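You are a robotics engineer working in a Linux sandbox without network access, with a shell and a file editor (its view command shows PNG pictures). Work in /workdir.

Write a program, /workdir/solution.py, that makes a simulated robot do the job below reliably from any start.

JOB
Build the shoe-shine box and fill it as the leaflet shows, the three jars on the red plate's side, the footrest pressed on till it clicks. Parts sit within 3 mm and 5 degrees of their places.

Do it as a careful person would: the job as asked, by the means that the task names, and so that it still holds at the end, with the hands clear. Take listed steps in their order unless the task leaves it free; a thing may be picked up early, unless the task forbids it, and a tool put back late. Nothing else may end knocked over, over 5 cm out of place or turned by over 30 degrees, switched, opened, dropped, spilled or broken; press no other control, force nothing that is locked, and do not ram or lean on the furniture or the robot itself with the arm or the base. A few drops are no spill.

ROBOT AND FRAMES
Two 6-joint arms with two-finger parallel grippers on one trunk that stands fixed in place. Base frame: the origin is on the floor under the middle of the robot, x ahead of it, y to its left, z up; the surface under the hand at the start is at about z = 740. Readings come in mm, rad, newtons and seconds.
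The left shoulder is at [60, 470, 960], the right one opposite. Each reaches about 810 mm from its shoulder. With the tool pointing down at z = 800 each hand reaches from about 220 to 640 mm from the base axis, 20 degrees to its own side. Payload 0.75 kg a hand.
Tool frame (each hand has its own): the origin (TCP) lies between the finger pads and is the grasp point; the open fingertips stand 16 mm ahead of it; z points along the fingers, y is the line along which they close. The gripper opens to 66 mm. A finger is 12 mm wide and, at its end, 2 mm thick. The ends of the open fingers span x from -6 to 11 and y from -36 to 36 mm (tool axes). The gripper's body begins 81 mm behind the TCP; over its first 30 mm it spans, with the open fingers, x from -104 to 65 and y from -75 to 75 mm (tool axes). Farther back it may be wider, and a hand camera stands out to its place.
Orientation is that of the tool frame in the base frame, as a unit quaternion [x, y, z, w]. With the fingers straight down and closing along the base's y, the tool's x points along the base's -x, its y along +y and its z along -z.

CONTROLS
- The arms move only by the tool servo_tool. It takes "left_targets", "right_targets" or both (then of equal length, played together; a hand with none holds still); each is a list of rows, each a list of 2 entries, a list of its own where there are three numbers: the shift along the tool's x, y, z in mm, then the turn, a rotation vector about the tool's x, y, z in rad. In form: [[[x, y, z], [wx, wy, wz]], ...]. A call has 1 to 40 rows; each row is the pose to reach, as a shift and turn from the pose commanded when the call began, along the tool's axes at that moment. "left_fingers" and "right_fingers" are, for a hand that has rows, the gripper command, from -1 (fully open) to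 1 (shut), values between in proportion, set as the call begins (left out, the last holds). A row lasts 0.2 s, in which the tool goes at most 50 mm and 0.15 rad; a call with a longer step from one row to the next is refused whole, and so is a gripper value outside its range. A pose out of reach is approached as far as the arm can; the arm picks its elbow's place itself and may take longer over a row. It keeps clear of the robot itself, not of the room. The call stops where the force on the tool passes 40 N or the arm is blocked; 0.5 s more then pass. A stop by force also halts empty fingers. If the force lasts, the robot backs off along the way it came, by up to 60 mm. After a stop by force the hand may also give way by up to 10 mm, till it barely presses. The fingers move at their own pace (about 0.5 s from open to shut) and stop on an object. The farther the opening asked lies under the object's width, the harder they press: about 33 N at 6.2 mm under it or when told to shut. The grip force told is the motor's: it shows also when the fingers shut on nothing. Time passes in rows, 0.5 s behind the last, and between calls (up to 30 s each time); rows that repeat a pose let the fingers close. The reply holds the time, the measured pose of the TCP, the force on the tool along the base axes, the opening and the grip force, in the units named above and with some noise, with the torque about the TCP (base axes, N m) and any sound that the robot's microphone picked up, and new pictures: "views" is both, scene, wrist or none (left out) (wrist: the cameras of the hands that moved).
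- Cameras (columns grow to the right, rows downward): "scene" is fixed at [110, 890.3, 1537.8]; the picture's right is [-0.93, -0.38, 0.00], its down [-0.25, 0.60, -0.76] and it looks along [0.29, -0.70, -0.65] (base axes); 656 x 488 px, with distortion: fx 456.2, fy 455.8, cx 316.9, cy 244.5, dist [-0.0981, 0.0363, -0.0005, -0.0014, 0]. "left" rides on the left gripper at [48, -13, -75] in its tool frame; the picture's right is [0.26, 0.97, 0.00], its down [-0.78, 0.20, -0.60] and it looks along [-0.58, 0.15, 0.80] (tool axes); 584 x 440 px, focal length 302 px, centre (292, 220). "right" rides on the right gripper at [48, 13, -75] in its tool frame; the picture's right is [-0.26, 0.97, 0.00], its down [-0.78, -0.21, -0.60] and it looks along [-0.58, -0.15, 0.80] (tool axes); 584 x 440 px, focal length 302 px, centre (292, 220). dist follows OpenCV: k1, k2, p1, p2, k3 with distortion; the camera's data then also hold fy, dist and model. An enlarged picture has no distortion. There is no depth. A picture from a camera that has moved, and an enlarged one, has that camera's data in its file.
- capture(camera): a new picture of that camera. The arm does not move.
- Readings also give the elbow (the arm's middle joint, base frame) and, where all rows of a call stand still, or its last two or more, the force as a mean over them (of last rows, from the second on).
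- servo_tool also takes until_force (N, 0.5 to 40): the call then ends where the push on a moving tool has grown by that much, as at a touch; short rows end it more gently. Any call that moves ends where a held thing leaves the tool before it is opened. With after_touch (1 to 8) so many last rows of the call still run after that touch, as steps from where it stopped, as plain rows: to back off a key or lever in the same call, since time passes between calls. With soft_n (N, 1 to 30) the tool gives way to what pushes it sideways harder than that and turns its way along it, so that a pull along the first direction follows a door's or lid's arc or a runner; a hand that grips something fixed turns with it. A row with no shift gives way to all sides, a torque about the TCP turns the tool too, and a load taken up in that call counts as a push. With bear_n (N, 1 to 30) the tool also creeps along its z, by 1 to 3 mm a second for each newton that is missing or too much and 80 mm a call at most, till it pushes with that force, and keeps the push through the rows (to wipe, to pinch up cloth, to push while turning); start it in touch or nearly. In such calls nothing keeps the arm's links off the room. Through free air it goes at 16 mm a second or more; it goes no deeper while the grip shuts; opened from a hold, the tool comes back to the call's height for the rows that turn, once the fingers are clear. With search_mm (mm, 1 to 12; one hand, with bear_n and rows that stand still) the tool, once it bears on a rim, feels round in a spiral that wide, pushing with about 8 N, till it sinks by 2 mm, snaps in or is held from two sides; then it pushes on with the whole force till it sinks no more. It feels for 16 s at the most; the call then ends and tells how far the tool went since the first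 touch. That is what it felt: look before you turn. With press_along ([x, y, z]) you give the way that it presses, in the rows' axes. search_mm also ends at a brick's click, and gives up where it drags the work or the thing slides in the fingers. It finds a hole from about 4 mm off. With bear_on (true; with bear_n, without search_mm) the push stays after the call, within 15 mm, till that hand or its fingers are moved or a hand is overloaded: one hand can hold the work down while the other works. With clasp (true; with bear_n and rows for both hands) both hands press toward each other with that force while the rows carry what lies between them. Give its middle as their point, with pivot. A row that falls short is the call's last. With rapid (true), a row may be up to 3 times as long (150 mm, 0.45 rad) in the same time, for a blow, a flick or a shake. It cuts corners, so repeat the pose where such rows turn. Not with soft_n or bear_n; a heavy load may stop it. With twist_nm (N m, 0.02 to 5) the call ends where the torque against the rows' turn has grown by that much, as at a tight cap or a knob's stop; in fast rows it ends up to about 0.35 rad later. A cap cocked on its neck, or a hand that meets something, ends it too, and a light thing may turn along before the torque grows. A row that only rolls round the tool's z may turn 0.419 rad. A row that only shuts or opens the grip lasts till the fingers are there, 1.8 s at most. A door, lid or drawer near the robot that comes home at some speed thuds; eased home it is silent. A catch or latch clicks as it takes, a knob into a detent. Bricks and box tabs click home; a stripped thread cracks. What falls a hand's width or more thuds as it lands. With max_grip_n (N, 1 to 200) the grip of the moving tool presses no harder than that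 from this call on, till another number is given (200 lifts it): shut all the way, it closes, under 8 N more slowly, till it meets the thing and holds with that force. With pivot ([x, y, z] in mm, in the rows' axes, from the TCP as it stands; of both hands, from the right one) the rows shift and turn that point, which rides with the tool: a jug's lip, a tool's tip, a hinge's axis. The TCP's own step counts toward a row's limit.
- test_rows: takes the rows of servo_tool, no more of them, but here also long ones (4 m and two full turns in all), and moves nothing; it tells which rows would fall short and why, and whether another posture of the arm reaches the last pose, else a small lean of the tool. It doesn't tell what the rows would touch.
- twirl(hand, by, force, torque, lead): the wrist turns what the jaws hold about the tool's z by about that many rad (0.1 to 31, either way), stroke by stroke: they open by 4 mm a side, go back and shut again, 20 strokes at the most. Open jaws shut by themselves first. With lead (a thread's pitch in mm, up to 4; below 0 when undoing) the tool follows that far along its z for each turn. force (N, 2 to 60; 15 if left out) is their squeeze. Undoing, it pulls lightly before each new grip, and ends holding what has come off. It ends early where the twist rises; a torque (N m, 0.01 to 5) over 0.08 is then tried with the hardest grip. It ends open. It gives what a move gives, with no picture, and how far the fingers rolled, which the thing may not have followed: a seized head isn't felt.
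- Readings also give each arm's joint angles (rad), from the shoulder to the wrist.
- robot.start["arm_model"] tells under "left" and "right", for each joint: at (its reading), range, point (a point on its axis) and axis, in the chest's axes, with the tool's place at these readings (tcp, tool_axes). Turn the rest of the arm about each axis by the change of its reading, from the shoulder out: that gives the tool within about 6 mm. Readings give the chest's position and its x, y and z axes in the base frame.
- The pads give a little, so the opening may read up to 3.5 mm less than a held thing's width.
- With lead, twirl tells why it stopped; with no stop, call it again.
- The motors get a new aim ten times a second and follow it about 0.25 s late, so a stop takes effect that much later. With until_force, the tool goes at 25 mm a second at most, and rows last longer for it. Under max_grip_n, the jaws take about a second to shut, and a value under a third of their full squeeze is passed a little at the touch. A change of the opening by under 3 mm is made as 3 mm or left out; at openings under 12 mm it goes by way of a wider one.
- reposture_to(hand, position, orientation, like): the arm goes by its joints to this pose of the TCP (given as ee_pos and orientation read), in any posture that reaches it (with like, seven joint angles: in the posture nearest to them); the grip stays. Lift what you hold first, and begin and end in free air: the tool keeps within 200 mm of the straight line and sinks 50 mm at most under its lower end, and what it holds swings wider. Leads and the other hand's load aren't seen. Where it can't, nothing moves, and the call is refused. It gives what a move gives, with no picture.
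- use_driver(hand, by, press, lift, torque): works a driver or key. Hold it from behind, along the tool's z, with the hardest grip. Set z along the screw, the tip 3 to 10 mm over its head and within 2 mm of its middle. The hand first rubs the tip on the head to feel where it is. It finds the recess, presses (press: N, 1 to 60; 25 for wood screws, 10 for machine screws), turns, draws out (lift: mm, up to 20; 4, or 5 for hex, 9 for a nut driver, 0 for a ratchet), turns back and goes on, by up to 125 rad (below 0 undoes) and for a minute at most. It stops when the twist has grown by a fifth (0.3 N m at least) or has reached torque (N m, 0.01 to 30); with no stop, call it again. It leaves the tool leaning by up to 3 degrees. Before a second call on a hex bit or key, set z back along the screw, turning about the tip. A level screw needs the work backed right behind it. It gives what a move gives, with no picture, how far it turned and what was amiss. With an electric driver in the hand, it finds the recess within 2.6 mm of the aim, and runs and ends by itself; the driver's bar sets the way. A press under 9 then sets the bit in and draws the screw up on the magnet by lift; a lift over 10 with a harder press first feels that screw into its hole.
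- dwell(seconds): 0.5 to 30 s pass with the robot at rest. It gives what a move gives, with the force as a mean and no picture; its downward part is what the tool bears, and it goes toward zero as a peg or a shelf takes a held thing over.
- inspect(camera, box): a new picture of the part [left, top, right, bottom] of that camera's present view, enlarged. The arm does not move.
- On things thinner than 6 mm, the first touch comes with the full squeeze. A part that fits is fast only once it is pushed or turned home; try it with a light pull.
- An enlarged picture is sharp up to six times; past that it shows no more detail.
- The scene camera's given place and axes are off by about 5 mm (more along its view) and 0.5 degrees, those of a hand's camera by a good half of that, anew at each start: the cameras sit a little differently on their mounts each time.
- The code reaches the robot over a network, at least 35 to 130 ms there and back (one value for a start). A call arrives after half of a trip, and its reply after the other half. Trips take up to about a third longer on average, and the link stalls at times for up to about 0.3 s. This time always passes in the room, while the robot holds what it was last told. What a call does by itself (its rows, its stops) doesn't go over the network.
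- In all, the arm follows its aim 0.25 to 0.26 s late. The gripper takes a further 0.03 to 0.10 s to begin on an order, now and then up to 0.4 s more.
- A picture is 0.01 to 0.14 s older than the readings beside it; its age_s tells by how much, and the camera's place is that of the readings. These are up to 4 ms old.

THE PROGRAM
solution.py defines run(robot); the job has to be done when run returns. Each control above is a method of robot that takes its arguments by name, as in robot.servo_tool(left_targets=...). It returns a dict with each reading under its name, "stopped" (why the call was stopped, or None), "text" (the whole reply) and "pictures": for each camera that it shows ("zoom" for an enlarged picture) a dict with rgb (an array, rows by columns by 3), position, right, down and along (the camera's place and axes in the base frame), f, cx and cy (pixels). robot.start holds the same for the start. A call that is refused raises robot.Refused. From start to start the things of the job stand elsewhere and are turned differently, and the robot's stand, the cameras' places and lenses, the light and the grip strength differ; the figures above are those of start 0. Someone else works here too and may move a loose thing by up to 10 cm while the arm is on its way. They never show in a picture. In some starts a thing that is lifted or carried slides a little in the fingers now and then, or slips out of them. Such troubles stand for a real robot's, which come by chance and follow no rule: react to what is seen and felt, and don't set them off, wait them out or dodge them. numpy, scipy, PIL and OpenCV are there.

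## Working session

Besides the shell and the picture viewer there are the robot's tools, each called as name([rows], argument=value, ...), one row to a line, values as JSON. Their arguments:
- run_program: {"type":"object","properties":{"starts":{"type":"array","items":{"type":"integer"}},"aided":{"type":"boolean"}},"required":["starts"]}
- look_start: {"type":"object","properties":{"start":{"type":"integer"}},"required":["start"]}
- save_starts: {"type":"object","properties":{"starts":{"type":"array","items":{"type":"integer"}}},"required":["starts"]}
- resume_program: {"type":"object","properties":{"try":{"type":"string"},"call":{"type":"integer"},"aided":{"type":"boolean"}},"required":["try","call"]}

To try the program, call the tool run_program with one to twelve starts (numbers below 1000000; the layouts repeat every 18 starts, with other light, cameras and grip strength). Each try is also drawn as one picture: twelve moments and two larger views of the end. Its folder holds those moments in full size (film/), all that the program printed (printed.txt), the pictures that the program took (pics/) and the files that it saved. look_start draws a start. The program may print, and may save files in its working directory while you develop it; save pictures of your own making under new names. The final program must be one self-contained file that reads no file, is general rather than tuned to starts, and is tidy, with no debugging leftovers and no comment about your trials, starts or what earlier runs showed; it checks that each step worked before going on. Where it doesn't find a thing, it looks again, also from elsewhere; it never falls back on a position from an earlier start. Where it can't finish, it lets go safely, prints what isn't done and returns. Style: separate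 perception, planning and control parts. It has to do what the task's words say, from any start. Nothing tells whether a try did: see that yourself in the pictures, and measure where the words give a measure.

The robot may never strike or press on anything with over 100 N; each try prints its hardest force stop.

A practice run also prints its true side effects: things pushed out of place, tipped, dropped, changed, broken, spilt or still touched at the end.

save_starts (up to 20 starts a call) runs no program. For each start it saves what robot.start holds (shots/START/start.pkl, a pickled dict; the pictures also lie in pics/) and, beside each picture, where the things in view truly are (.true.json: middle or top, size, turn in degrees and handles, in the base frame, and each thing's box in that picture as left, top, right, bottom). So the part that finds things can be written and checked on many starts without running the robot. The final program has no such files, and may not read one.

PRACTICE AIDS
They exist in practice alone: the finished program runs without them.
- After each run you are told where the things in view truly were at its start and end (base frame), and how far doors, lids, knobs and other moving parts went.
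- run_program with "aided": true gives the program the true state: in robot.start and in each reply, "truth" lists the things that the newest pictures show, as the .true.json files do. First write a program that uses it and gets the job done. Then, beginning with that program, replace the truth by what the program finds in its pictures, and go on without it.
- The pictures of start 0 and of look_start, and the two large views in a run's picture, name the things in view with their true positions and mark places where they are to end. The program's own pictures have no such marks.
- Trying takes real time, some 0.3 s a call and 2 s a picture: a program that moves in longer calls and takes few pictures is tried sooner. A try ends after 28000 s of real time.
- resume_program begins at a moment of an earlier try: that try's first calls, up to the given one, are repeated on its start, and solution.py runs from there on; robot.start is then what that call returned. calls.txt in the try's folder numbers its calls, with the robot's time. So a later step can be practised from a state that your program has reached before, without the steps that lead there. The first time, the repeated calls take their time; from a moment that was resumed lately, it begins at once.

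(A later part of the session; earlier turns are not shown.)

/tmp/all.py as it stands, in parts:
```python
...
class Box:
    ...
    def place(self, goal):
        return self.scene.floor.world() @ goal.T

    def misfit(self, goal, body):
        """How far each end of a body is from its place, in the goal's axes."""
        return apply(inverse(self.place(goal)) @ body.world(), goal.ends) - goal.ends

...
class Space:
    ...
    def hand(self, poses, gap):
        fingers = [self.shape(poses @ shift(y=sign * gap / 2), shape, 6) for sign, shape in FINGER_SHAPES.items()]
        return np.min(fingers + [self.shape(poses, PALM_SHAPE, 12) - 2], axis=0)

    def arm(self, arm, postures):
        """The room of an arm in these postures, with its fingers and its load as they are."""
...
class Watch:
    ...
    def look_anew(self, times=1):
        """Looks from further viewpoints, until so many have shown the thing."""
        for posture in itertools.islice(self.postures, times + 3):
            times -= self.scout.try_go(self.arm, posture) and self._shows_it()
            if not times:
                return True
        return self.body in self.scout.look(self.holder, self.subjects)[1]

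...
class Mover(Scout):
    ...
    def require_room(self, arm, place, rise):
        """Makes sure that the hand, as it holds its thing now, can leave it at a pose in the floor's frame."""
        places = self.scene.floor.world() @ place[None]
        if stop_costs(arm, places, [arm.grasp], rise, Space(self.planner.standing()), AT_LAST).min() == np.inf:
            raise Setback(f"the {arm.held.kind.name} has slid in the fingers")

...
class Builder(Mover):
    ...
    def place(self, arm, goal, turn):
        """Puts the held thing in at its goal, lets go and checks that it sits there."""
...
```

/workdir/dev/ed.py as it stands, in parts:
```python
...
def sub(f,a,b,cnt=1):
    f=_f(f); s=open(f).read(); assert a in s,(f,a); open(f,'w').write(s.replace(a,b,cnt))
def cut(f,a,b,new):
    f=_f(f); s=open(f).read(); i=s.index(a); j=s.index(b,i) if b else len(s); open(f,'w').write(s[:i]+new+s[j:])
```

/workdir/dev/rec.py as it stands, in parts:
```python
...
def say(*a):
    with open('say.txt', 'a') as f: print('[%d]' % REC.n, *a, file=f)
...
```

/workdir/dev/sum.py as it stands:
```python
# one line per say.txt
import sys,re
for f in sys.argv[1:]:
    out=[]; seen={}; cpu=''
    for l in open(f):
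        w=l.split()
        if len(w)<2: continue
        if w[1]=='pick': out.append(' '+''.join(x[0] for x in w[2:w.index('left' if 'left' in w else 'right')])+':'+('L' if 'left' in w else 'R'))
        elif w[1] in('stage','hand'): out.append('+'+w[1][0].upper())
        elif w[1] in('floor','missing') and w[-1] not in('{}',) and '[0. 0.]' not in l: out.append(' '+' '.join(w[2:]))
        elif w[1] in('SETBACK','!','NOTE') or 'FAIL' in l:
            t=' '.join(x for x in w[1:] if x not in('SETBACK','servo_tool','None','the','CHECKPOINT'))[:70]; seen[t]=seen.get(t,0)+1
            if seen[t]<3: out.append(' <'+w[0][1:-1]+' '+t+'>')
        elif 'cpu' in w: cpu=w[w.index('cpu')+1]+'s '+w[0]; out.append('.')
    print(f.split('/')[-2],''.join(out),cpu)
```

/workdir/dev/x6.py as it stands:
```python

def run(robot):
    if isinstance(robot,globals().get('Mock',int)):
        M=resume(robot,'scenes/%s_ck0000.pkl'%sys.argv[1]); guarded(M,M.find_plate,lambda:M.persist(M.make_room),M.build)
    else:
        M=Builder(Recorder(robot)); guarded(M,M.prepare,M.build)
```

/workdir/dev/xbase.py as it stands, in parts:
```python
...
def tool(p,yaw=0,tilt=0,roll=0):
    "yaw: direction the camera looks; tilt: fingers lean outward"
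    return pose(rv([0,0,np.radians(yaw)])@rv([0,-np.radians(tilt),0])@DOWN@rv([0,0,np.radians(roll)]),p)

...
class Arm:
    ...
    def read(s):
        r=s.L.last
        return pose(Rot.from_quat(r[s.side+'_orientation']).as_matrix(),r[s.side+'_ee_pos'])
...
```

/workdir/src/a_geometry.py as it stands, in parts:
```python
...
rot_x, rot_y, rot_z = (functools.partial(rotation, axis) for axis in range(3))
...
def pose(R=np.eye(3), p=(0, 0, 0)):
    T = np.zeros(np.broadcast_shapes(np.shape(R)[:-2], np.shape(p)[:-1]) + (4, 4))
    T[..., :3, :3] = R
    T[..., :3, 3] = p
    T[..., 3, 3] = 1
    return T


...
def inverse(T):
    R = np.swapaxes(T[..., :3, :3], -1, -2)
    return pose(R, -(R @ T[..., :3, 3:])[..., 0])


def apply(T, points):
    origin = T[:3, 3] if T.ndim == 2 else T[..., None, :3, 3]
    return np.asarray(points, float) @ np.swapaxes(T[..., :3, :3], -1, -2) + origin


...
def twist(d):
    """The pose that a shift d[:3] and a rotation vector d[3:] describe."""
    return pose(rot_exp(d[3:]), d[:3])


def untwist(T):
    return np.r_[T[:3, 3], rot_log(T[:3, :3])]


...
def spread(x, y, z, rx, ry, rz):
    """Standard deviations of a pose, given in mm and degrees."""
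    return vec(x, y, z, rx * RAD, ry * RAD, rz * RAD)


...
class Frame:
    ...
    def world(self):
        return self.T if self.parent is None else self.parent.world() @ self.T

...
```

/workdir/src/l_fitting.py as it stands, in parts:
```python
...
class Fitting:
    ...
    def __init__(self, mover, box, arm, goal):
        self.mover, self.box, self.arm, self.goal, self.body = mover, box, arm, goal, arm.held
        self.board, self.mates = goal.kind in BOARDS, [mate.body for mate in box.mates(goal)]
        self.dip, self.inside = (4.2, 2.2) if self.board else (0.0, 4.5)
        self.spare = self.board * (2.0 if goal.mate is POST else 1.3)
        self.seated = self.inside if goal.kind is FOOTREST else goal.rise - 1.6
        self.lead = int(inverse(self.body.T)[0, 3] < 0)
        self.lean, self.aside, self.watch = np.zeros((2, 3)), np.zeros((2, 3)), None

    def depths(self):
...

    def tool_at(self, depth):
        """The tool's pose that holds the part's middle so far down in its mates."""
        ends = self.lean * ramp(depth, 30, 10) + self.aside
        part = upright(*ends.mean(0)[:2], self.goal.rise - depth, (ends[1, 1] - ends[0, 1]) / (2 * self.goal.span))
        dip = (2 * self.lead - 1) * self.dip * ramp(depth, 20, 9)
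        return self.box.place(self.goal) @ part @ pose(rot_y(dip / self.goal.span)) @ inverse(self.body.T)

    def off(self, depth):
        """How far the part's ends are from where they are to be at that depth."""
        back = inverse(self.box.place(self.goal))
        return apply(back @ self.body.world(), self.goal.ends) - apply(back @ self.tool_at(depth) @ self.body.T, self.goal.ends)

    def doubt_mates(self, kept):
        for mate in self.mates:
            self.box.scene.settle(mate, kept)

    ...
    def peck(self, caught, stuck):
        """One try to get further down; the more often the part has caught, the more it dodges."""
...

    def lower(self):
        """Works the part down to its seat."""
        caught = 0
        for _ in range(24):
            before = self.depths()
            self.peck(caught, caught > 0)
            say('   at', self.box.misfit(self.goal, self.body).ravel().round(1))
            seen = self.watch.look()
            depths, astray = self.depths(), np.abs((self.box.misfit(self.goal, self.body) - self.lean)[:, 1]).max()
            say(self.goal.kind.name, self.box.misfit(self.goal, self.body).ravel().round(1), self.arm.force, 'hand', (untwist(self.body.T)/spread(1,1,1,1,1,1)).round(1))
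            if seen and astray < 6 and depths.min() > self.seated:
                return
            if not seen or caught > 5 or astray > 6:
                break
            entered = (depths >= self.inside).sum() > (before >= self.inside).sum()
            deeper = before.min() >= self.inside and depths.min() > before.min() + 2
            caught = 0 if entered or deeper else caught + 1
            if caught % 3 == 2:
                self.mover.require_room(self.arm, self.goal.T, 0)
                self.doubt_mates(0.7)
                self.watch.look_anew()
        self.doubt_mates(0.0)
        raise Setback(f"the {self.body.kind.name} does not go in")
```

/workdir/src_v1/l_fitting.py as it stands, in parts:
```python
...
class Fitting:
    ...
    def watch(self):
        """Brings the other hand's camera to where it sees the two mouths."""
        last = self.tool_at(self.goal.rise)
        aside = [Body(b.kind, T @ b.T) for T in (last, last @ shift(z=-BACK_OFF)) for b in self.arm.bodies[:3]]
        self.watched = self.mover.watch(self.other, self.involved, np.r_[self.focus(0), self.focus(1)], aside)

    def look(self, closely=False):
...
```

View /workdir/dev/v/a.png

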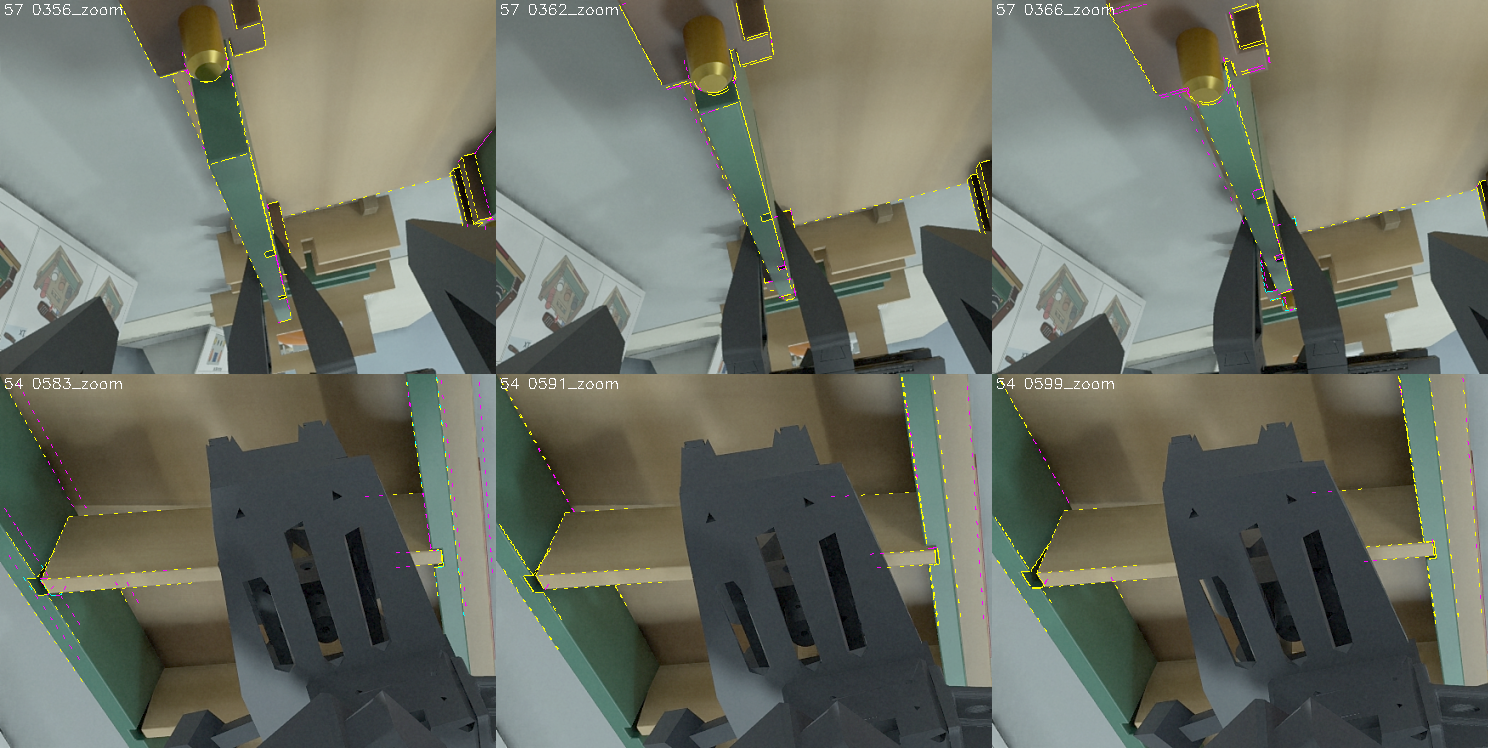

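```bash
cd /workdir; python3 - <<'E'
exec(open('/workdir/dev/ed.py').read())
sub('l_','''        self.lean, self.aside, self.watch = np.zeros((2, 3)), np.zeros((2, 3)), None
''','''        self.lean, self.aside, self.watch, self.entered = np.zeros((2, 3)), np.zeros((2, 3)), None, None
''')
sub('l_','''    def tool_at(self, depth):''','''    def hold(self):
        """How the part sits in the hand. Once a board is in its grooves, only moves along them count."""
        if self.entered is None:
            return self.body.T
        return self.entered @ twist(untwist(inverse(self.entered) @ self.body.T) * (1, 0, 1, 0, 1, 0))

    def tool_at(self, depth):''')
sub('l_','''pose(rot_y(dip / self.goal.span)) @ inverse(self.body.T)''','''pose(rot_y(dip / self.goal.span)) @ inverse(self.hold())''')
sub('l_','''        back = inverse(self.box.place(self.goal))
        return apply(back @ self.body.world(), self.goal.ends) - apply(back @ self.tool_at(depth) @ self.body.T, self.goal.ends)''',
'''        back, ends = inverse(self.box.place(self.goal)), apply(self.body.T, self.goal.ends)
        return apply(back @ self.arm.tool.T, ends) - apply(back @ self.tool_at(depth), ends)''')
cut('l_','    def lower(self):','        self.doubt_mates(0.0)','''    def lower(self):
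        """Works the part down to its seat, or a board that sticks so far that it will drop there."""
        caught = 0
        for _ in range(24):
            before, hold = self.depths(), self.hold()
            self.peck(caught, caught > 0)
            say('   at', self.box.misfit(self.goal, self.body).ravel().round(1))
            seen = self.watch.look()
            depths, astray = self.depths(), np.abs((self.box.misfit(self.goal, self.body) - self.lean)[:, 1]).max()
            say(self.goal.kind.name, self.box.misfit(self.goal, self.body).ravel().round(1), self.arm.force, 'hand', (untwist(self.body.T)/spread(1,1,1,1,1,1)).round(1))
            entered = (depths >= self.inside).sum() > (before >= self.inside).sum()
            deeper = before.min() >= self.inside and depths.min() > before.min() + 2
            caught = 0 if entered or deeper else caught + 1
            if not seen or caught > 6 or astray > 6:
                break
            if depths.min() > self.seated - 7 * (self.board and caught > 0):
                return
            self.entered = hold if self.board and depths.min() > 6 else None
            if caught % 3 == 2:
                self.mover.require_room(self.arm, self.goal.T, 0)
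                self.doubt_mates(0.7)
                self.watch.look_anew()
''')
E
sed -n '/def lower/,$p' src/l_fitting.py | tail -6; grep -n "self.T = \|def world" src/b_robot.py src/a_geometry.py; dev/build.sh dev/rec.py dev/x5.py dev/x6.py;  timeout 560 dev/dryall.sh 9 15 2>&1 | tail -12; tail -4 /tmp/mock_9/say.txt | cut -c1-150; cat /tmp/out_9 | tail -3
```

```text
            if caught % 3 == 2:
                self.mover.require_room(self.arm, self.goal.T, 0)
                self.doubt_mates(0.7)
                self.watch.look_anew()
        self.doubt_mates(0.0)
        raise Setback(f"the {self.body.kind.name} does not go in")
src/b_robot.py:151:        self.T = self.true_pose(self.q)
src/a_geometry.py:130:        self.T = np.eye(4) if T is None else T.copy()
src/a_geometry.py:133:    def world(self):
src/a_geometry.py:141:        self.T = twist(untwist(T))
src/a_geometry.py:153:        self.T = self.T @ twist(errors)
mock_9  cp:R. cp:R. cp:R+S cp:L. cp:R+S cp:L. lp:L. lp:L+S lp:L. sp:L. sp:L. d:L. d:L. hb:L. r:L. r:L. bj:R. bj:R+S bj:L. wj:R. b:R+S b:L. b:R+S b:L. c:R. f:R. 214s [797]
mock_15  cp:R. cp:R. cp:L. cp:R+S cp:L. lp:L. lp:L+S lp:R. sp:L. sp:L+S sp:R. d:L. d:L. hb:L. r:R. r:L. bj:R. bj:R. wj:R. b:R. b:R+S b:L. c:R. f:R. 168s [752]
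[793] footrest [-0.1 -0.2  2.5 -0.1 -0.2  2.5] [0. 0. 0.] hand [-11.6  -0.   14.   -0.  135.   -0. ]
[797] left True 1.9 mm 0.7 deg
[797] CHECKPOINT footrest[ 0.8  0.5  1.1  0.3 -0.4  0.2] cpu 214 t=1169
[807] final [('corne', '0.1/0.2'), ('corne', '0.0/0.1'), ('corne', '0.2/0.3'), ('corne', '0.1/0.1'), ('long ', '0.1/0.0'), ('long ', '0.7/0.1'), ('sho
[797] CHECKPOINT footrest[ 0.8  0.5  1.1  0.3 -0.4  0.2] cpu 214 t=1169
[807] final [('corne', '0.1/0.2'), ('corne', '0.0/0.1'), ('corne', '0.2/0.3'), ('corne', '0.1/0.1'), ('long ', '0.1/0.0'), ('long ', '0.7/0.1'), ('short', '0.2/0.0'), ('short', '0.3/0.2'), ('divid', '0.2/0.0'), ('divid', '0.2/0.0'), ('handl', '0.1/0.0'), ('rail', '0.4/0.0'), ('rail', '1.1/0.1'), ('brown', '0.1/0.0'), ('black', '0.0/0.0'), ('white', '0.0/0.0'), ('brush', '0.1/0.0'), ('bottl', '0.0/0.0'), ('can', '0.0/0.0'), ('footr', '1.4/0.5')]
```

```bash
cd /workdir; ls; cat dev/build.sh; wc -l src/*.py; ls runs | tail -8
```

```text
__pycache__
dev
pics
runs
shots
solution.py
src
src_v1
start0
#!/bin/bash
# build.sh [dev files...]: solution.py = src/*.py + the dev files
cd /workdir; cat src/*.py "$@" > solution.py; python3 -m py_compile solution.py
   346 src/a_geometry.py
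   151 src/b_robot.py
   186 src/c_parts.py
    92 src/d_belief.py
   347 src/e_vision.py
   352 src/f_search.py
   224 src/g_grasps.py
   221 src/h_planning.py
   276 src/i_transfer.py
   215 src/j_control.py
   454 src/k_moves.py
   124 src/l_fitting.py
   175 src/m_job.py
  3163 total
031_start52
032_start54
032_start57
032_start66
032_start68
033_start54
scenes
sol026.py
```

```bash
cd /workdir; dev/build.sh dev/rec.py dev/x5.py dev/x6.py; cp solution.py runs/sol034.py; cat dev/rec.py dev/x5.py dev/x6.py | head -150; cat src/m_job.py
```

```text
# ---- dev only: records calls and pictures, checkpoints
import json, time, pickle, os, sys, traceback
np.set_printoptions(suppress=True, linewidth=200, precision=2)
REC = None
class Recorder:
    def __init__(s, robot, first=0):
        global REC; REC = s
        s.r = robot; s.n = first; s.f = open('log.jsonl', 'w'); s.start = robot.start; s.Refused = robot.Refused; s.t = robot.start.get('t', 0)
        s.rec('start', {}, robot.start)
    def rec(s, name, kw, r):
        d = {k: v for k, v in r.items() if k not in ('pictures', 'arm_model')}; s.t = r.get('t', s.t)
        if name != 'start':
          for c, p in r.get('pictures', {}).items():
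            cv2.imwrite(f'p{s.n:04d}_{c}.png', p['rgb'][:, :, ::-1], [cv2.IMWRITE_PNG_COMPRESSION, 1])
        d['pics'] = {c: {k: v for k, v in p.items() if k != 'rgb'} for c, p in r.get('pictures', {}).items()}
        s.f.write(json.dumps(dict(n=s.n, wall=time.time(), cpu=time.process_time(), call=name, kw=kw, r=d), default=lambda o: o.tolist()) + '\n'); s.f.flush()
        if r.get('stopped') or any('out of reach' in k or 'sound' in k or 'heard' in k for k in r):
            say('  !', name, r.get('stopped'), {k: str(v)[:90] for k, v in r.items() if 'out of reach' in k or 'sound' in k or 'heard' in k})
    def __getattr__(s, name):
        if name.startswith('__'): raise AttributeError(name)
        def f(**kw):
            try: r = getattr(s.r, name)(**kw)
            except s.Refused as e: say('  ! refused', name, str(e)[:200]); raise
            s.n += 1; s.rec(name, kw, r); return r
        return f
def say(*a):
    with open('say.txt', 'a') as f: print('[%d]' % REC.n, *a, file=f)
def _named():
    d = {id(v): k for k, v in globals().items() if isinstance(v, (type, Kind, Shape))}
    for k, v in list(globals().items()):
        if isinstance(v, Kind): d[id(v.shape)] = k + '.shape'
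    for g in (-1, 1): d[id(FINGER[g])] = 'FINGER[%d]' % g; d[id(FINGER[g].shape)] = 'FINGER[%d].shape' % g
    d[id(REC)] = 'REC'
    return d
def dump(obj, name):
    d = _named()
    class P(pickle.Pickler):
        def persistent_id(s, o): return d.get(id(o))
    with open(name, 'wb') as f: P(f).dump(obj)
def undump(name):
    class U(pickle.Unpickler):
        def persistent_load(s, k): return eval(k, globals())
    return U(open(name, 'rb')).load()
def checkpoint(obj, what=''):
    dump(obj, 'ck%04d.pkl' % REC.n); say('CHECKPOINT', what, 't=%.0f' % REC.t)
LAST = int(os.environ.get('LAST', 99))
class Enough(BaseException): pass
def progress(M):
    g = M.transfer.goal if M.transfer else None
    checkpoint(M, (g.kind.name + str((untwist(inverse(g.T) @ g.body.T) / spread(1, 1, 1, 1, 1, 1)).round(1)) if g and g.body else '?') + ' cpu %.0f' % time.process_time())
    if sum(g.body is not None for g in M.box.goals) >= LAST: raise Enough
_see = Scene.see
def _logged_see(self, body, picture, slack=None, starts=(), least=0.0):
    if not isinstance(picture.camera.parent, type(None)):
        with open('cases.pkl', 'ab') as f: pickle.dump(dict(n=REC.n, kind=body.kind.name, me=self.things.index(body) if body in self.things else -1, cam=picture.camera.world(), grey=picture.grey, doubt=self.belief.doubt(body, picture.camera), slack=slack, held=body.parent is not None and body.parent is not self.floor, things=[(b.kind.name, b.world(), b.parent is self.floor) for b in self.things], screens=[(_named()[id(b.kind)], b.world()) for b in picture.screens]), f)
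    T0 = body.world().copy(); sd = np.sqrt(np.diag(self.belief.doubt(body, picture.camera))); got = []
    _M = Match.__init__
    def spy(m, *a, **k): _M(m, *a, **k); got.append(m)
    Match.__init__ = spy
    try: m = _see(self, body, picture, slack, starts, least)
    finally: Match.__init__ = _M
    g = m or max(got, key=lambda g: g.support); d = untwist(inverse(T0) @ g.T)
    if hasattr(g,"fits") and g.count:
        with open('see.txt', 'a') as f: print('[%d]' % REC.n, body.kind.name, 'NO' if not m else 'OK' if m is got[0] else 'MOVED', '/'.join('%.2f' % x.support for x in got[:2] + [g][:len(got) > 2]), 'n %d s %.1f' % (g.count, g.strain), d[:3].round(1), (d[3:] / RAD).round(1), 'sd', sd[:3].round(1), (sd[3:] / RAD).round(1), file=f)
        with open('edges.pkl', 'ab') as f: pickle.dump((REC.n, body.kind.name, m is not None, np.vstack([np.c_[e.pixels, e.along] for e in g.edges]).astype(np.float32), g.fits.astype(np.float32)), f)
    return m
Scene.see = _logged_see

def resume(robot,ck):
    Recorder(robot,int(ck[-8:-4])); M=undump('/workdir/runs/'+ck)
    for a in M.arms: a.__dict__.setdefault('shut',a.held is not None)
    M.__dict__.setdefault('patience',30); M.rig.__dict__.setdefault('clicked',False); M.planner.__dict__.setdefault('whim',0.); M.planner.__dict__.setdefault('daring',0.)
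    if not hasattr(M.scene,'rack'): M.scene.rack=[Body(RACK,b.T) for b in M.scene.things if b.kind in BOARDS and b.parent is None]
    for b in M.scene.things:
        if np.size(b.turn_evidence)!=len(b.kind.turns): b.turn_evidence=0.
    old=M.box; M.box=Box(M.scene); M.transfer=None if not any(a.held for a in M.arms) else M.transfer
    for g,o in zip(M.box.goals,old.goals):
        g.body=o.body
        if g.body: g.body.seat,g.body.play=g.T,g.play
        if M.transfer and M.transfer.goal is o: M.transfer.goal=g
    return M
def guarded(M,*steps):
    try:
        try:
            for s in steps: s()
        except Setback as e: print('Stopped:',e); checkpoint(M,'FAIL '+repr(e))
        M.finish()
    except Enough: print('enough')
    except Exception as e:
        checkpoint(M,'CRASH '+repr(e)); print(''.join(traceback.format_exc().splitlines(True)[-9:]))

def run(robot):
    if isinstance(robot,globals().get('Mock',int)):
        M=resume(robot,'scenes/%s_ck0000.pkl'%sys.argv[1]); guarded(M,M.find_plate,lambda:M.persist(M.make_room),M.build)
    else:
        M=Builder(Recorder(robot)); guarded(M,M.prepare,M.build)


# ======================================================================================
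# The job
# ======================================================================================

class Builder(Mover):
    """Builds and fills the box, step by step."""

    def __init__(self, robot):
        super().__init__(robot)
        self.box, self.transfer, self.patience = Box(self.scene), None, 30

    def clear_way(self, goals):
        """Moves a thing aside that keeps the hands from one that is wanted for some goals."""
        blocker = hindrance(self.planner, self.box, goals)
        if blocker is None:
            raise Setback(f"there is no way to take the {goals[0].kind.name}")
        say('NOTE aside', blocker.kind.name)
        self.box.release(blocker)
        self.move_aside(blocker, self.planner.free_places(blocker))

    def begin(self):
        """Picks a thing up for the best transfer that leaves a way for the step's rest, or clears the way to one."""
        goals, self.transfer = self.box.open_goals(), None
        options = starts(self.planner, self.box, goals)
        first = next(options, None)
        if first is None:
            if not self.box.make_do(goals):
                self.clear_way(goals)
            return
        sound = (start for start in itertools.chain([first], options) if leaves_a_way(self.planner, self.box, goals, start[2]))
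        arm, grasp, self.transfer = next(sound, first)
        say('pick', self.transfer.body.kind.name, arm.side, untwist(grasp.T))
        self.pick(arm, self.transfer.body, grasp)

    def place(self, arm, goal, turn):
        """Puts the held thing in at its goal, lets go and checks that it sits there."""
        body, back = arm.held, pose(rot_z(-yaw_of(turn)))
        self.belief.turn(body, back)
        if goal.kind.round:
            watch = self.stand_in(arm, goal.T @ turn @ back, goal.rise)
        else:
            self.rig.clicked &= goal.kind is not FOOTREST
            fitting = Fitting(self, self.box, arm, goal)
            fitting.approach()
            fitting.lower()
            watch = fitting.watch
            self.let_go(arm, self.scene.floor)
        seen = watch.look() and (self.box.sits(goal, body) or watch.look_anew())
        say('left', seen, '%.1f mm %.1f deg' % self.box.error(goal, body))
        if not (seen and self.box.sits(goal, body)):
            self.box.release(body)
            goal.limit += 0.3 * (seen and goal.limit < TOLERANCE - 0.6)
            raise Setback(f"the {body.kind.name} does not sit right") if seen else Lost(body)
        self.box.fill(goal, body)

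    def advance(self):
        """Makes one move toward filling the next goal or, when all are filled, presses the footrest on."""
        arm = next((arm for arm in self.arms if arm.held is not None), None)
        if arm is None and self.box.open_goals():
            return self.begin()
        if arm is None:
            return self.click_home(self.box.goals[-1].body, (5 * self.planner.whim * self.planner.rng.uniform(-1, 1), 0, 22))
        body, goal = arm.held, self.transfer.goal
        transfer = Transfer(self.planner, body, goal)
        move, detail = transfer.next_move(arm) if goal in self.box.open_goals() else (None, None)
        say(move)
        if move == "place":
            self.place(arm, goal, detail)
        elif move == "stage":
            self.set_down(arm, detail, STAGE_RISE)
        elif move == "hand over":
            self.hand_over(arm, *detail)
        else:
            self.put_away(arm)
            raise Lost(body)

    def make_room(self):
        """Draws the floor nearer if some of the box would be out of reach."""
        offset, in_the_way = floor_move(self.arms, self.scene, self.box.goals)
        say('floor move', offset, len(in_the_way))
        for body in in_the_way:
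            self.move_aside(body, shift(*offset) @ body.world()[None])
        if offset.any():
            self.drag_floor(offset)

    def take_stock(self, place, thorough=False):
        self.search(place, self.box.open_places, thorough)
        self.box.take_stock()

    def recover(self, setback, count):
        """Gets clear after the `count`th setback in a row, and looks again where there is doubt."""
        lost, floor = getattr(setback, "body", None), self.scene.floor
        place, afresh = (lost or floor).world()[:3, 3], count % 3 == 0
        if lost is not floor and lost in self.scene.things:
            self.scene.forget(lost)
        for arm in self.arms:
            if arm.held is lost:
                arm.held = None
            if arm.shut:
                self.lift_clear(arm)
        for arm in self.arms:
            if arm.held is not None and (afresh or self.transfer is None) and lost is not floor:
                self.put_away(arm)
        if lost is not None or afresh or self.scene.missing(NEEDED):
            self.take_stock(place, thorough=count > 2 and count % 2 == 0)

    def persist(self, action, done=None):
        """Repeats an action, getting over its setbacks, until it went through and `done()` holds."""
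        setback, count = None, 0
        for _ in range(24):
            try:
                self.planner.whim, self.planner.daring = min(count, 3), min(0.7 * count, 2.5)
                if setback is not None:
                    self.recover(setback, count)
                setback = None
                if done is None or not done():
                    action()
                if done is None or done():
                    return
            except Setback as trouble:
                say('SETBACK', trouble)
                setback, count, self.patience = trouble, count + 1, self.patience - 1
                if count > 9 or self.patience < 0:
                    raise
        raise Setback("the work does not get on")

    def prepare(self):
        """Finds all the things and the red plate, and brings the floor into reach."""
        self.survey()
        say('missing', {k.name: n for k, n in self.scene.missing(KIT).items()})
        if self.scene.missing(NEEDED):
            self.take_stock(self.scene.floor.world()[:3, 3], thorough=True)
        self.persist(self.find_plate)
        checkpoint(self, 'surveyed')
        self.persist(self.make_room)

    def look_over(self):
        self.persist(lambda: self.take_stock(self.scene.floor.world()[:3, 3]))
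        say('final', [(g.kind.name[:5], '%.1f/%.1f' % self.box.error(g, g.body)) for g in self.box.goals if g.body])

    def build(self):
        """Fills the goals in their order and presses the footrest on, with a look at the whole before it and after."""
        checks, footrest = 0, self.box.goals[-1]
        while goals := self.box.open_goals():
            self.persist(self.advance, lambda: any(goal.body for goal in goals))
            progress(self)
            if not self.box.open_goals():
                self.persist(self.advance, lambda: self.rig.clicked and footrest.body)
            if all(goal.body for goal in self.box.goals[:-1]) and checks < 6:
                checks += 1
                self.look_over()

    def finish(self):
        """Leaves what the hands still hold, draws them clear and tells what is not done."""
        for arm in self.arms:
            with contextlib.suppress(Setback):
                if arm.held is not None:
                    self.put_away(arm)
            arm.held = None
            self.park(arm)
        undone = [goal.kind.name for goal in self.box.goals if goal.body is None]
        undone += ["the footrest's click"] * (not self.rig.clicked)
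        print("Not done: " + ", ".join(undone) + "." if undone else "The box is built and filled.")


def run(robot):
    builder = Builder(robot)
    try:
        builder.prepare()
        builder.build()
    except (Setback, robot.Refused) as setback:
        print(f"Stopped: {setback}.")
    builder.finish()
```

run_program(starts=[56,59,60,61])

```text
start 56: the program ran to its end; ended at 1909 s after 1024 calls; force stops 0; side effects: none; picture: runs/034_start56/film.png
truly, at the start (base frame, mm): box floor middle [480.0, 93.0, 750.0], turned -93.0 degrees; long green panel middle [525.0, 488.0, 769.0], turned -15.0 degrees; short green panel middle [505.0, 411.0, 769.0], turned -15.0 degrees; slotted divider middle [485.0, 334.0, 769.0], turned -15.0 degrees; brown rail middle [335.0, 298.0, 746.0], turned 2.0 degrees; long green panel middle [515.0, 450.0, 769.0], turned -15.0 degrees; short green panel middle [495.0, 372.0, 769.0], turned -15.0 degrees; slotted divider middle [474.0, 295.0, 769.0], turned -15.0 degrees; brown rail middle [313.0, 60.0, 746.0], turned 15.0 degrees; handle board middle [535.0, 527.0, 813.0], turned -15.0 degrees; corner post middle [497.0, -364.0, 775.0], turned -169.0 degrees; corner post middle [460.0, -194.0, 775.0], turned 106.0 degrees; corner post middle [644.0, -103.0, 775.0], turned 132.0 degrees; corner post middle [645.0, -204.0, 775.0], turned 106.0 degrees; black cream jar middle [590.0, -337.0, 771.0], turned -139.0 degrees; brown cream jar middle [467.0, -105.0, 771.0], turned 152.0 degrees
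truly, at the end (base frame, mm): box floor middle [480.0, 92.0, 750.0], turned -93.0 degrees; long green panel middle [559.0, 89.0, 783.0], turned 87.0 degrees; short green panel middle [475.0, -33.0, 783.0], turned -3.0 degrees; slotted divider middle [480.0, 52.0, 783.0], turned 177.0 degrees; brown rail middle [475.0, -33.0, 812.0], turned -92.0 degrees; long green panel middle [403.0, 96.0, 783.0], turned -93.0 degrees; short green panel middle [487.0, 217.0, 783.0], turned 178.0 degrees; slotted divider middle [483.0, 132.0, 783.0], turned 177.0 degrees; brown rail middle [487.0, 217.0, 812.0], turned 88.0 degrees; handle board middle [481.0, 92.0, 827.0], turned -93.0 degrees; corner post middle [397.0, -29.0, 783.0], turned -3.0 degrees; corner post middle [409.0, 221.0, 783.0], turned -93.0 degrees; corner post middle [565.0, 214.0, 783.0], turned 178.0 degrees; corner post middle [553.0, -36.0, 783.0], turned 87.0 degrees; black cream jar middle [447.0, 174.0, 791.0], turned -22.0 degrees; brown cream jar middle [442.0, 94.0, 791.0], turned -166.0 degrees
The box is built and filled.

start 59: the program ran to its end; ended at 1948 s after 1047 calls; force stops 0; side effects: none; picture: runs/034_start59/film.png
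truly, at the start (base frame, mm): box floor middle [476.0, 136.0, 750.0], turned -88.0 degrees; long green panel middle [487.0, 530.0, 769.0], turned 0.0 degrees; short green panel middle [487.0, 450.0, 769.0], turned 0.0 degrees; slotted divider middle [487.0, 370.0, 769.0], turned 0.0 degrees; brown rail middle [308.0, 358.0, 746.0], turned -19.0 degrees; long green panel middle [487.0, 490.0, 769.0], turned 0.0 degrees; short green panel middle [487.0, 410.0, 769.0], turned 0.0 degrees; slotted divider middle [487.0, 330.0, 769.0], turned 0.0 degrees; brown rail middle [321.0, 97.0, 746.0], turned 9.0 degrees; handle board middle [486.0, 570.0, 813.0], turned 0.0 degrees; corner post middle [571.0, -307.0, 775.0], turned 168.0 degrees; corner post middle [451.0, -234.0, 775.0], turned -87.0 degrees; corner post middle [455.0, -66.0, 775.0], turned -47.0 degrees; corner post middle [590.0, -379.0, 775.0], turned -58.0 degrees; black cream jar middle [770.0, -304.0, 771.0], turned -119.0 degrees; brown cream jar middle [639.0, -145.0, 771.0], turned 168.0 degrees
truly, at the end (base frame, mm): box floor middle [476.0, 136.0, 750.0], turned -87.0 degrees; long green panel middle [555.0, 139.0, 783.0], turned 92.0 degrees; short green panel middle [471.0, 261.0, 783.0], turned -177.0 degrees; slotted divider middle [478.0, 96.0, 783.0], turned -178.0 degrees; brown rail middle [482.0, 11.0, 812.0], turned -88.0 degrees; long green panel middle [398.0, 133.0, 783.0], turned -87.0 degrees; short green panel middle [481.0, 11.0, 783.0], turned 2.0 degrees; slotted divider middle [475.0, 176.0, 783.0], turned 2.0 degrees; brown rail middle [471.0, 261.0, 812.0], turned 92.0 degrees; handle board middle [476.0, 136.0, 827.0], turned 92.0 degrees; corner post middle [560.0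, 14.0, 783.0], turned 92.0 degrees; corner post middle [549.0, 264.0, 783.0], turned -177.0 degrees; corner post middle [393.0, 258.0, 783.0], turned -88.0 degrees; corner post middle [403.0, 7.0, 783.0], turned 3.0 degrees; black cream jar middle [434.0, 214.0, 791.0], turned -56.0 degrees; brown cream jar middle [438.0, 134.0, 791.0], turned 155.0 degrees
The box is built and filled.

start 60: the program ran to its end; ended at 1933 s after 1020 calls; force stops 0; side effects: none; picture: runs/034_start60/film.png
truly, at the start (base frame, mm): box floor middle [435.0, 77.0, 750.0], turned -92.0 degrees; long green panel middle [473.0, 464.0, 769.0], turned 0.0 degrees; short green panel middle [473.0, 384.0, 769.0], turned 0.0 degrees; slotted divider middle [473.0, 304.0, 769.0], turned 0.0 degrees; brown rail middle [281.0, 218.0, 746.0], turned 0.0 degrees; long green panel middle [473.0, 424.0, 769.0], turned 0.0 degrees; short green panel middle [473.0, 344.0, 769.0], turned 0.0 degrees; slotted divider middle [473.0, 264.0, 769.0], turned 0.0 degrees; brown rail middle [277.0, -38.0, 746.0], turned -2.0 degrees; handle board middle [473.0, 504.0, 813.0], turned 0.0 degrees; corner post middle [661.0, -184.0, 775.0], turned -59.0 degrees; corner post middle [498.0, -420.0, 775.0], turned 52.0 degrees; corner post middle [600.0, -315.0, 775.0], turned 68.0 degrees; corner post middle [444.0, -417.0, 775.0], turned -58.0 degrees; black cream jar middle [571.0, -179.0, 771.0], turned 80.0 degrees; brown cream jar middle [479.0, -177.0, 771.0], turned 42.0 degrees
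truly, at the end (base frame, mm): box floor middle [435.0, 77.0, 750.0], turned -92.0 degrees; long green panel middle [514.0, 75.0, 783.0], turned 88.0 degrees; short green panel middle [439.0, 202.0, 783.0], turned 178.0 degrees; slotted divider middle [434.0, 37.0, 783.0], turned -2.0 degrees; brown rail middle [439.0, 202.0, 812.0], turned -92.0 degrees; long green panel middle [357.0, 79.0, 783.0], turned -92.0 degrees; short green panel middle [432.0, -48.0, 783.0], turned -2.0 degrees; slotted divider middle [437.0, 117.0, 783.0], turned 178.0 degrees; brown rail middle [432.0, -48.0, 812.0], turned 88.0 degrees; handle board middle [436.0, 77.0, 827.0], turned -92.0 degrees; corner post middle [517.0, 200.0, 783.0], turned 178.0 degrees; corner post middle [510.0, -50.0, 783.0], turned 88.0 degrees; corner post middle [361.0, 204.0, 783.0], turned -92.0 degrees; corner post middle [354.0, -46.0, 783.0], turned -2.0 degrees; black cream jar middle [399.0, 157.0, 791.0], turned 48.0 degrees; brown cream jar middle [397.0, 77.0, 791.0], turned -18.0 degrees
The box is built and filled.

start 61: the program ran to its end; ended at 1699 s after 955 calls; force stops 0; side effects: none; picture: runs/034_start61/film.png
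truly, at the start (base frame, mm): box floor middle [438.0, -13.0, 750.0], turned -92.0 degrees; long green panel middle [402.0, 384.0, 769.0], turned 4.0 degrees; short green panel middle [408.0, 305.0, 769.0], turned 4.0 degrees; slotted divider middle [413.0, 225.0, 769.0], turned 4.0 degrees; brown rail middle [289.0, 130.0, 746.0], turned 1.0 degrees; long green panel middle [405.0, 345.0, 769.0], turned 4.0 degrees; short green panel middle [411.0, 265.0, 769.0], turned 4.0 degrees; slotted divider middle [416.0, 185.0, 769.0], turned 4.0 degrees; brown rail middle [298.0, -92.0, 746.0], turned 1.0 degrees; handle board middle [399.0, 424.0, 813.0], turned 4.0 degrees; corner post middle [581.0, -137.0, 775.0], turned -3.0 degrees; corner post middle [505.0, -209.0, 775.0], turned 68.0 degrees; corner post middle [736.0, -369.0, 775.0], turned -42.0 degrees; corner post middle [547.0, -366.0, 775.0], turned 136.0 degrees; black cream jar middle [475.0, -397.0, 771.0], turned -131.0 degrees; brown cream jar middle [478.0, -294.0, 771.0], turned 36.0 degrees
truly, at the end (base frame, mm): box floor middle [438.0, -13.0, 750.0], turned -92.0 degrees; long green panel middle [360.0, -10.0, 783.0], turned -92.0 degrees; short green panel middle [434.0, -139.0, 783.0], turned -2.0 degrees; slotted divider middle [439.0, 26.0, 783.0], turned -2.0 degrees; brown rail middle [443.0, 111.0, 812.0], turned -92.0 degrees; long green panel middle [517.0, -16.0, 783.0], turned 88.0 degrees; short green panel middle [442.0, 112.0, 783.0], turned 178.0 degrees; slotted divider middle [436.0, -54.0, 783.0], turned -2.0 degrees; brown rail middle [434.0, -138.0, 812.0], turned 88.0 degrees; handle board middle [438.0, -14.0, 827.0], turned -92.0 degrees; corner post middle [364.0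, 115.0, 783.0], turned -92.0 degrees; corner post middle [521.0, 109.0, 783.0], turned 179.0 degrees; black cream jar middle [402.0, 68.0, 791.0], turned -178.0 degrees; brown cream jar middle [399.0, -12.0, 791.0], turned 4.0 degrees; blue cleaner bottle middle [480.0, 65.0, 811.0], turned -84.0 degrees; round dauber brush middle [478.0, -15.0, 800.0], turned 111.0 degrees
The box is built and filled.
```

```bash
cd /workdir; for s in 56 59 60 61; do echo == $s; python3 dev/sum.py runs/034_start$s/say.txt | cut -c1-1500; grep -h "final\|heard\|SETBACK" runs/034_start$s/say.txt | cut -c1-600; done
```

```text
== 56
034_start56  cp:R. cp:R+S cp:L. cp:R. cp:R+S cp:L. lp:L. lp:L+S lp:L. sp:L. sp:L+S sp:R. d:L. d:L. hb:L. r:L. r:L. bj:R. bj:R+S bj:L. wj:R. b:R+S b:L. b:R+S b:L. c:R. f:R. <1003 ! {'heard': 'snap'}> 337s [995]
[961] final [('corne', '0.5/1.4'), ('corne', '0.9/0.3'), ('corne', '0.4/0.3'), ('corne', '1.1/0.2'), ('long ', '0.9/0.3'), ('long ', '0.7/0.1'), ('short', '0.3/0.5'), ('short', '1.0/0.3'), ('divid', '0.1/0.2'), ('divid', '0.3/0.2'), ('handl', '0.2/0.1'), ('rail', '0.5/0.3'), ('rail', '0.8/0.2'), ('brown', '0.9/0.1'), ('black', '0.7/0.0'), ('white', '0.8/0.0'), ('brush', '0.3/0.0'), ('bottl', '0.3/0.0'), ('can', '0.4/0.0')]
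[1003]   ! servo_tool None {'heard': 'snap'}
[1023] final [('corne', '0.6/0.9'), ('corne', '0.9/0.3'), ('corne', '0.4/0.4'), ('corne', '1.1/0.2'), ('long ', '0.9/0.3'), ('long ', '0.7/0.1'), ('short', '0.3/0.5'), ('short', '1.0/0.3'), ('divid', '0.0/0.2'), ('divid', '0.3/0.2'), ('handl', '0.6/0.1'), ('rail', '0.5/0.5'), ('rail', '0.7/0.1'), ('brown', '0.8/0.1'), ('black', '0.9/0.0'), ('white', '0.8/0.1'), ('brush', '0.3/0.0'), ('bottl', '0.3/0.1'), ('can', '0.4/0.0'), ('footr', '0.1/0.3')]
== 59
034_start59  cp:R. cp:L. cp:R. cp:R+S cp:L <234 corner post does not sit right> cp:L. lp:L. lp:L+S lp:L. sp:L. sp:L. d:L. d:L. hb:L. r:L <633 rail is not where it was> r:L. r:L. bj:R. bj:R+S bj:L. wj:R <824 white jar does not sit right> wj:L. b:R+S b:L. b:L. c:R. f:L. <1025 ! {'heard': 'snap'}> 338s [1014]
[234] SETBACK the corner post does not sit right
[633] SETBACK the rail is not where it was
[824] SETBACK the white jar does not sit right
[981] final [('corne', '0.7/0.5'), ('corne', '0.3/0.5'), ('corne', '0.5/0.5'), ('corne', '1.1/0.2'), ('long ', '1.1/0.3'), ('long ', '1.1/0.5'), ('short', '0.5/0.7'), ('short', '0.4/0.3'), ('divid', '0.1/0.2'), ('divid', '0.2/0.1'), ('handl', '0.4/0.1'), ('rail', '1.0/0.2'), ('rail', '0.3/0.1'), ('brown', '0.6/0.0'), ('black', '0.7/0.0'), ('white', '0.8/0.0'), ('brush', '1.0/0.0'), ('bottl', '1.8/0.0'), ('can', '0.3/0.0')]
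[1025]   ! servo_tool None {'heard': 'snap'}
[1046] final [('corne', '0.8/0.5'), ('corne', '0.3/0.5'), ('corne', '0.5/0.5'), ('corne', '1.1/0.2'), ('long ', '1.1/0.3'), ('long ', '1.1/0.4'), ('short', '0.5/0.7'), ('short', '0.4/0.3'), ('divid', '0.2/0.1'), ('divid', '0.2/0.1'), ('handl', '0.3/0.2'), ('rail', '1.2/0.1'), ('rail', '0.3/0.0'), ('brown', '0.7/0.1'), ('black', '0.7/0.0'), ('white', '0.9/0.0'), ('brush', '1.1/0.0'), ('bottl', '1.8/0.1'), ('can', '0.3/0.0'), ('footr', '0.8/0.3')]
== 60
034_start60  cp:R. cp:R. cp:R+S cp:L. cp:R+S cp:L. lp:L. lp:L+S lp:L. sp:L. sp:L+S sp:R. d:L. d:L. hb:L. r:L. r:R. bj:R <704 brown jar is not where it was> bj:R. bj:R. wj:R. b:R+S b:L. b:R+S b:L. c:L. f:R. <999 ! {'heard': 'snap'}> 362s [988]
[704] SETBACK the brown jar is not where it was
[956] final [('corne', '0.2/1.0'), ('corne', '0.8/0.4'), ('corne', '0.8/0.1'), ('corne', '1.0/0.4'), ('long ', '0.6/0.2'), ('long ', '0.8/0.3'), ('short', '0.8/0.3'), ('short', '0.5/0.4'), ('divid', '0.2/0.1'), ('divid', '0.3/0.0'), ('handl', '0.1/0.1'), ('rail', '0.8/0.3'), ('rail', '0.4/0.3'), ('brown', '0.7/0.1'), ('black', '0.9/0.0'), ('white', '0.5/0.0'), ('brush', '1.1/0.0'), ('bottl', '1.5/0.0'), ('can', '0.9/0.0')]
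[999]   ! servo_tool None {'heard': 'snap'}
[1019] final [('corne', '0.2/1.0'), ('corne', '0.8/0.4'), ('corne', '0.8/0.1'), ('corne', '1.0/0.4'), ('long ', '0.6/0.1'), ('long ', '0.8/0.2'), ('short', '0.8/0.3'), ('short', '0.5/0.4'), ('divid', '0.2/0.1'), ('divid', '0.2/0.1'), ('handl', '0.2/0.1'), ('rail', '0.6/0.4'), ('rail', '0.4/0.2'), ('brown', '0.7/0.1'), ('black', '0.9/0.0'), ('white', '0.4/0.0'), ('brush', '1.1/0.0'), ('bottl', '1.5/0.1'), ('can', '0.9/0.1'), ('footr', '0.7/0.3')]
== 61
034_start61  cp:R. cp:R. cp:R+S cp:L. cp:R+S cp:L. lp:L. lp:L+S lp:R. sp:L. sp:L+S sp:R. d:L. d:L. hb:L. r:R. r:L. bj:R. bj:R. wj:R. b:R. b:R. c:R. f:R. <934 ! {'heard': 'snap'}> 275s [924]
[893] final [('corne', '0.4/0.5'), ('corne', '0.3/0.6'), ('corne', '0.8/0.3'), ('corne', '0.8/0.6'), ('long ', '0.7/0.7'), ('long ', '0.7/0.3'), ('short', '0.4/0.3'), ('short', '0.5/0.7'), ('divid', '0.5/0.1'), ('divid', '0.3/0.2'), ('handl', '0.4/0.2'), ('rail', '0.2/0.3'), ('rail', '0.3/0.3'), ('brown', '0.1/0.0'), ('black', '0.4/0.0'), ('white', '1.3/0.0'), ('brush', '0.7/0.0'), ('bottl', '0.5/0.0'), ('can', '0.2/0.0')]
[934]   ! servo_tool None {'heard': 'snap'}
[954] final [('corne', '0.4/0.5'), ('corne', '0.3/0.6'), ('corne', '0.8/0.3'), ('corne', '0.7/0.6'), ('long ', '0.5/0.5'), ('long ', '0.7/0.3'), ('short', '0.4/0.3'), ('short', '0.5/0.7'), ('divid', '0.5/0.1'), ('divid', '0.4/0.2'), ('handl', '0.6/0.2'), ('rail', '0.2/0.4'), ('rail', '0.3/0.4'), ('brown', '0.1/0.0'), ('black', '0.4/0.0'), ('white', '1.3/0.0'), ('brush', '0.8/0.0'), ('bottl', '0.5/0.1'), ('can', '0.2/0.0'), ('footr', '0.9/0.2')]
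```

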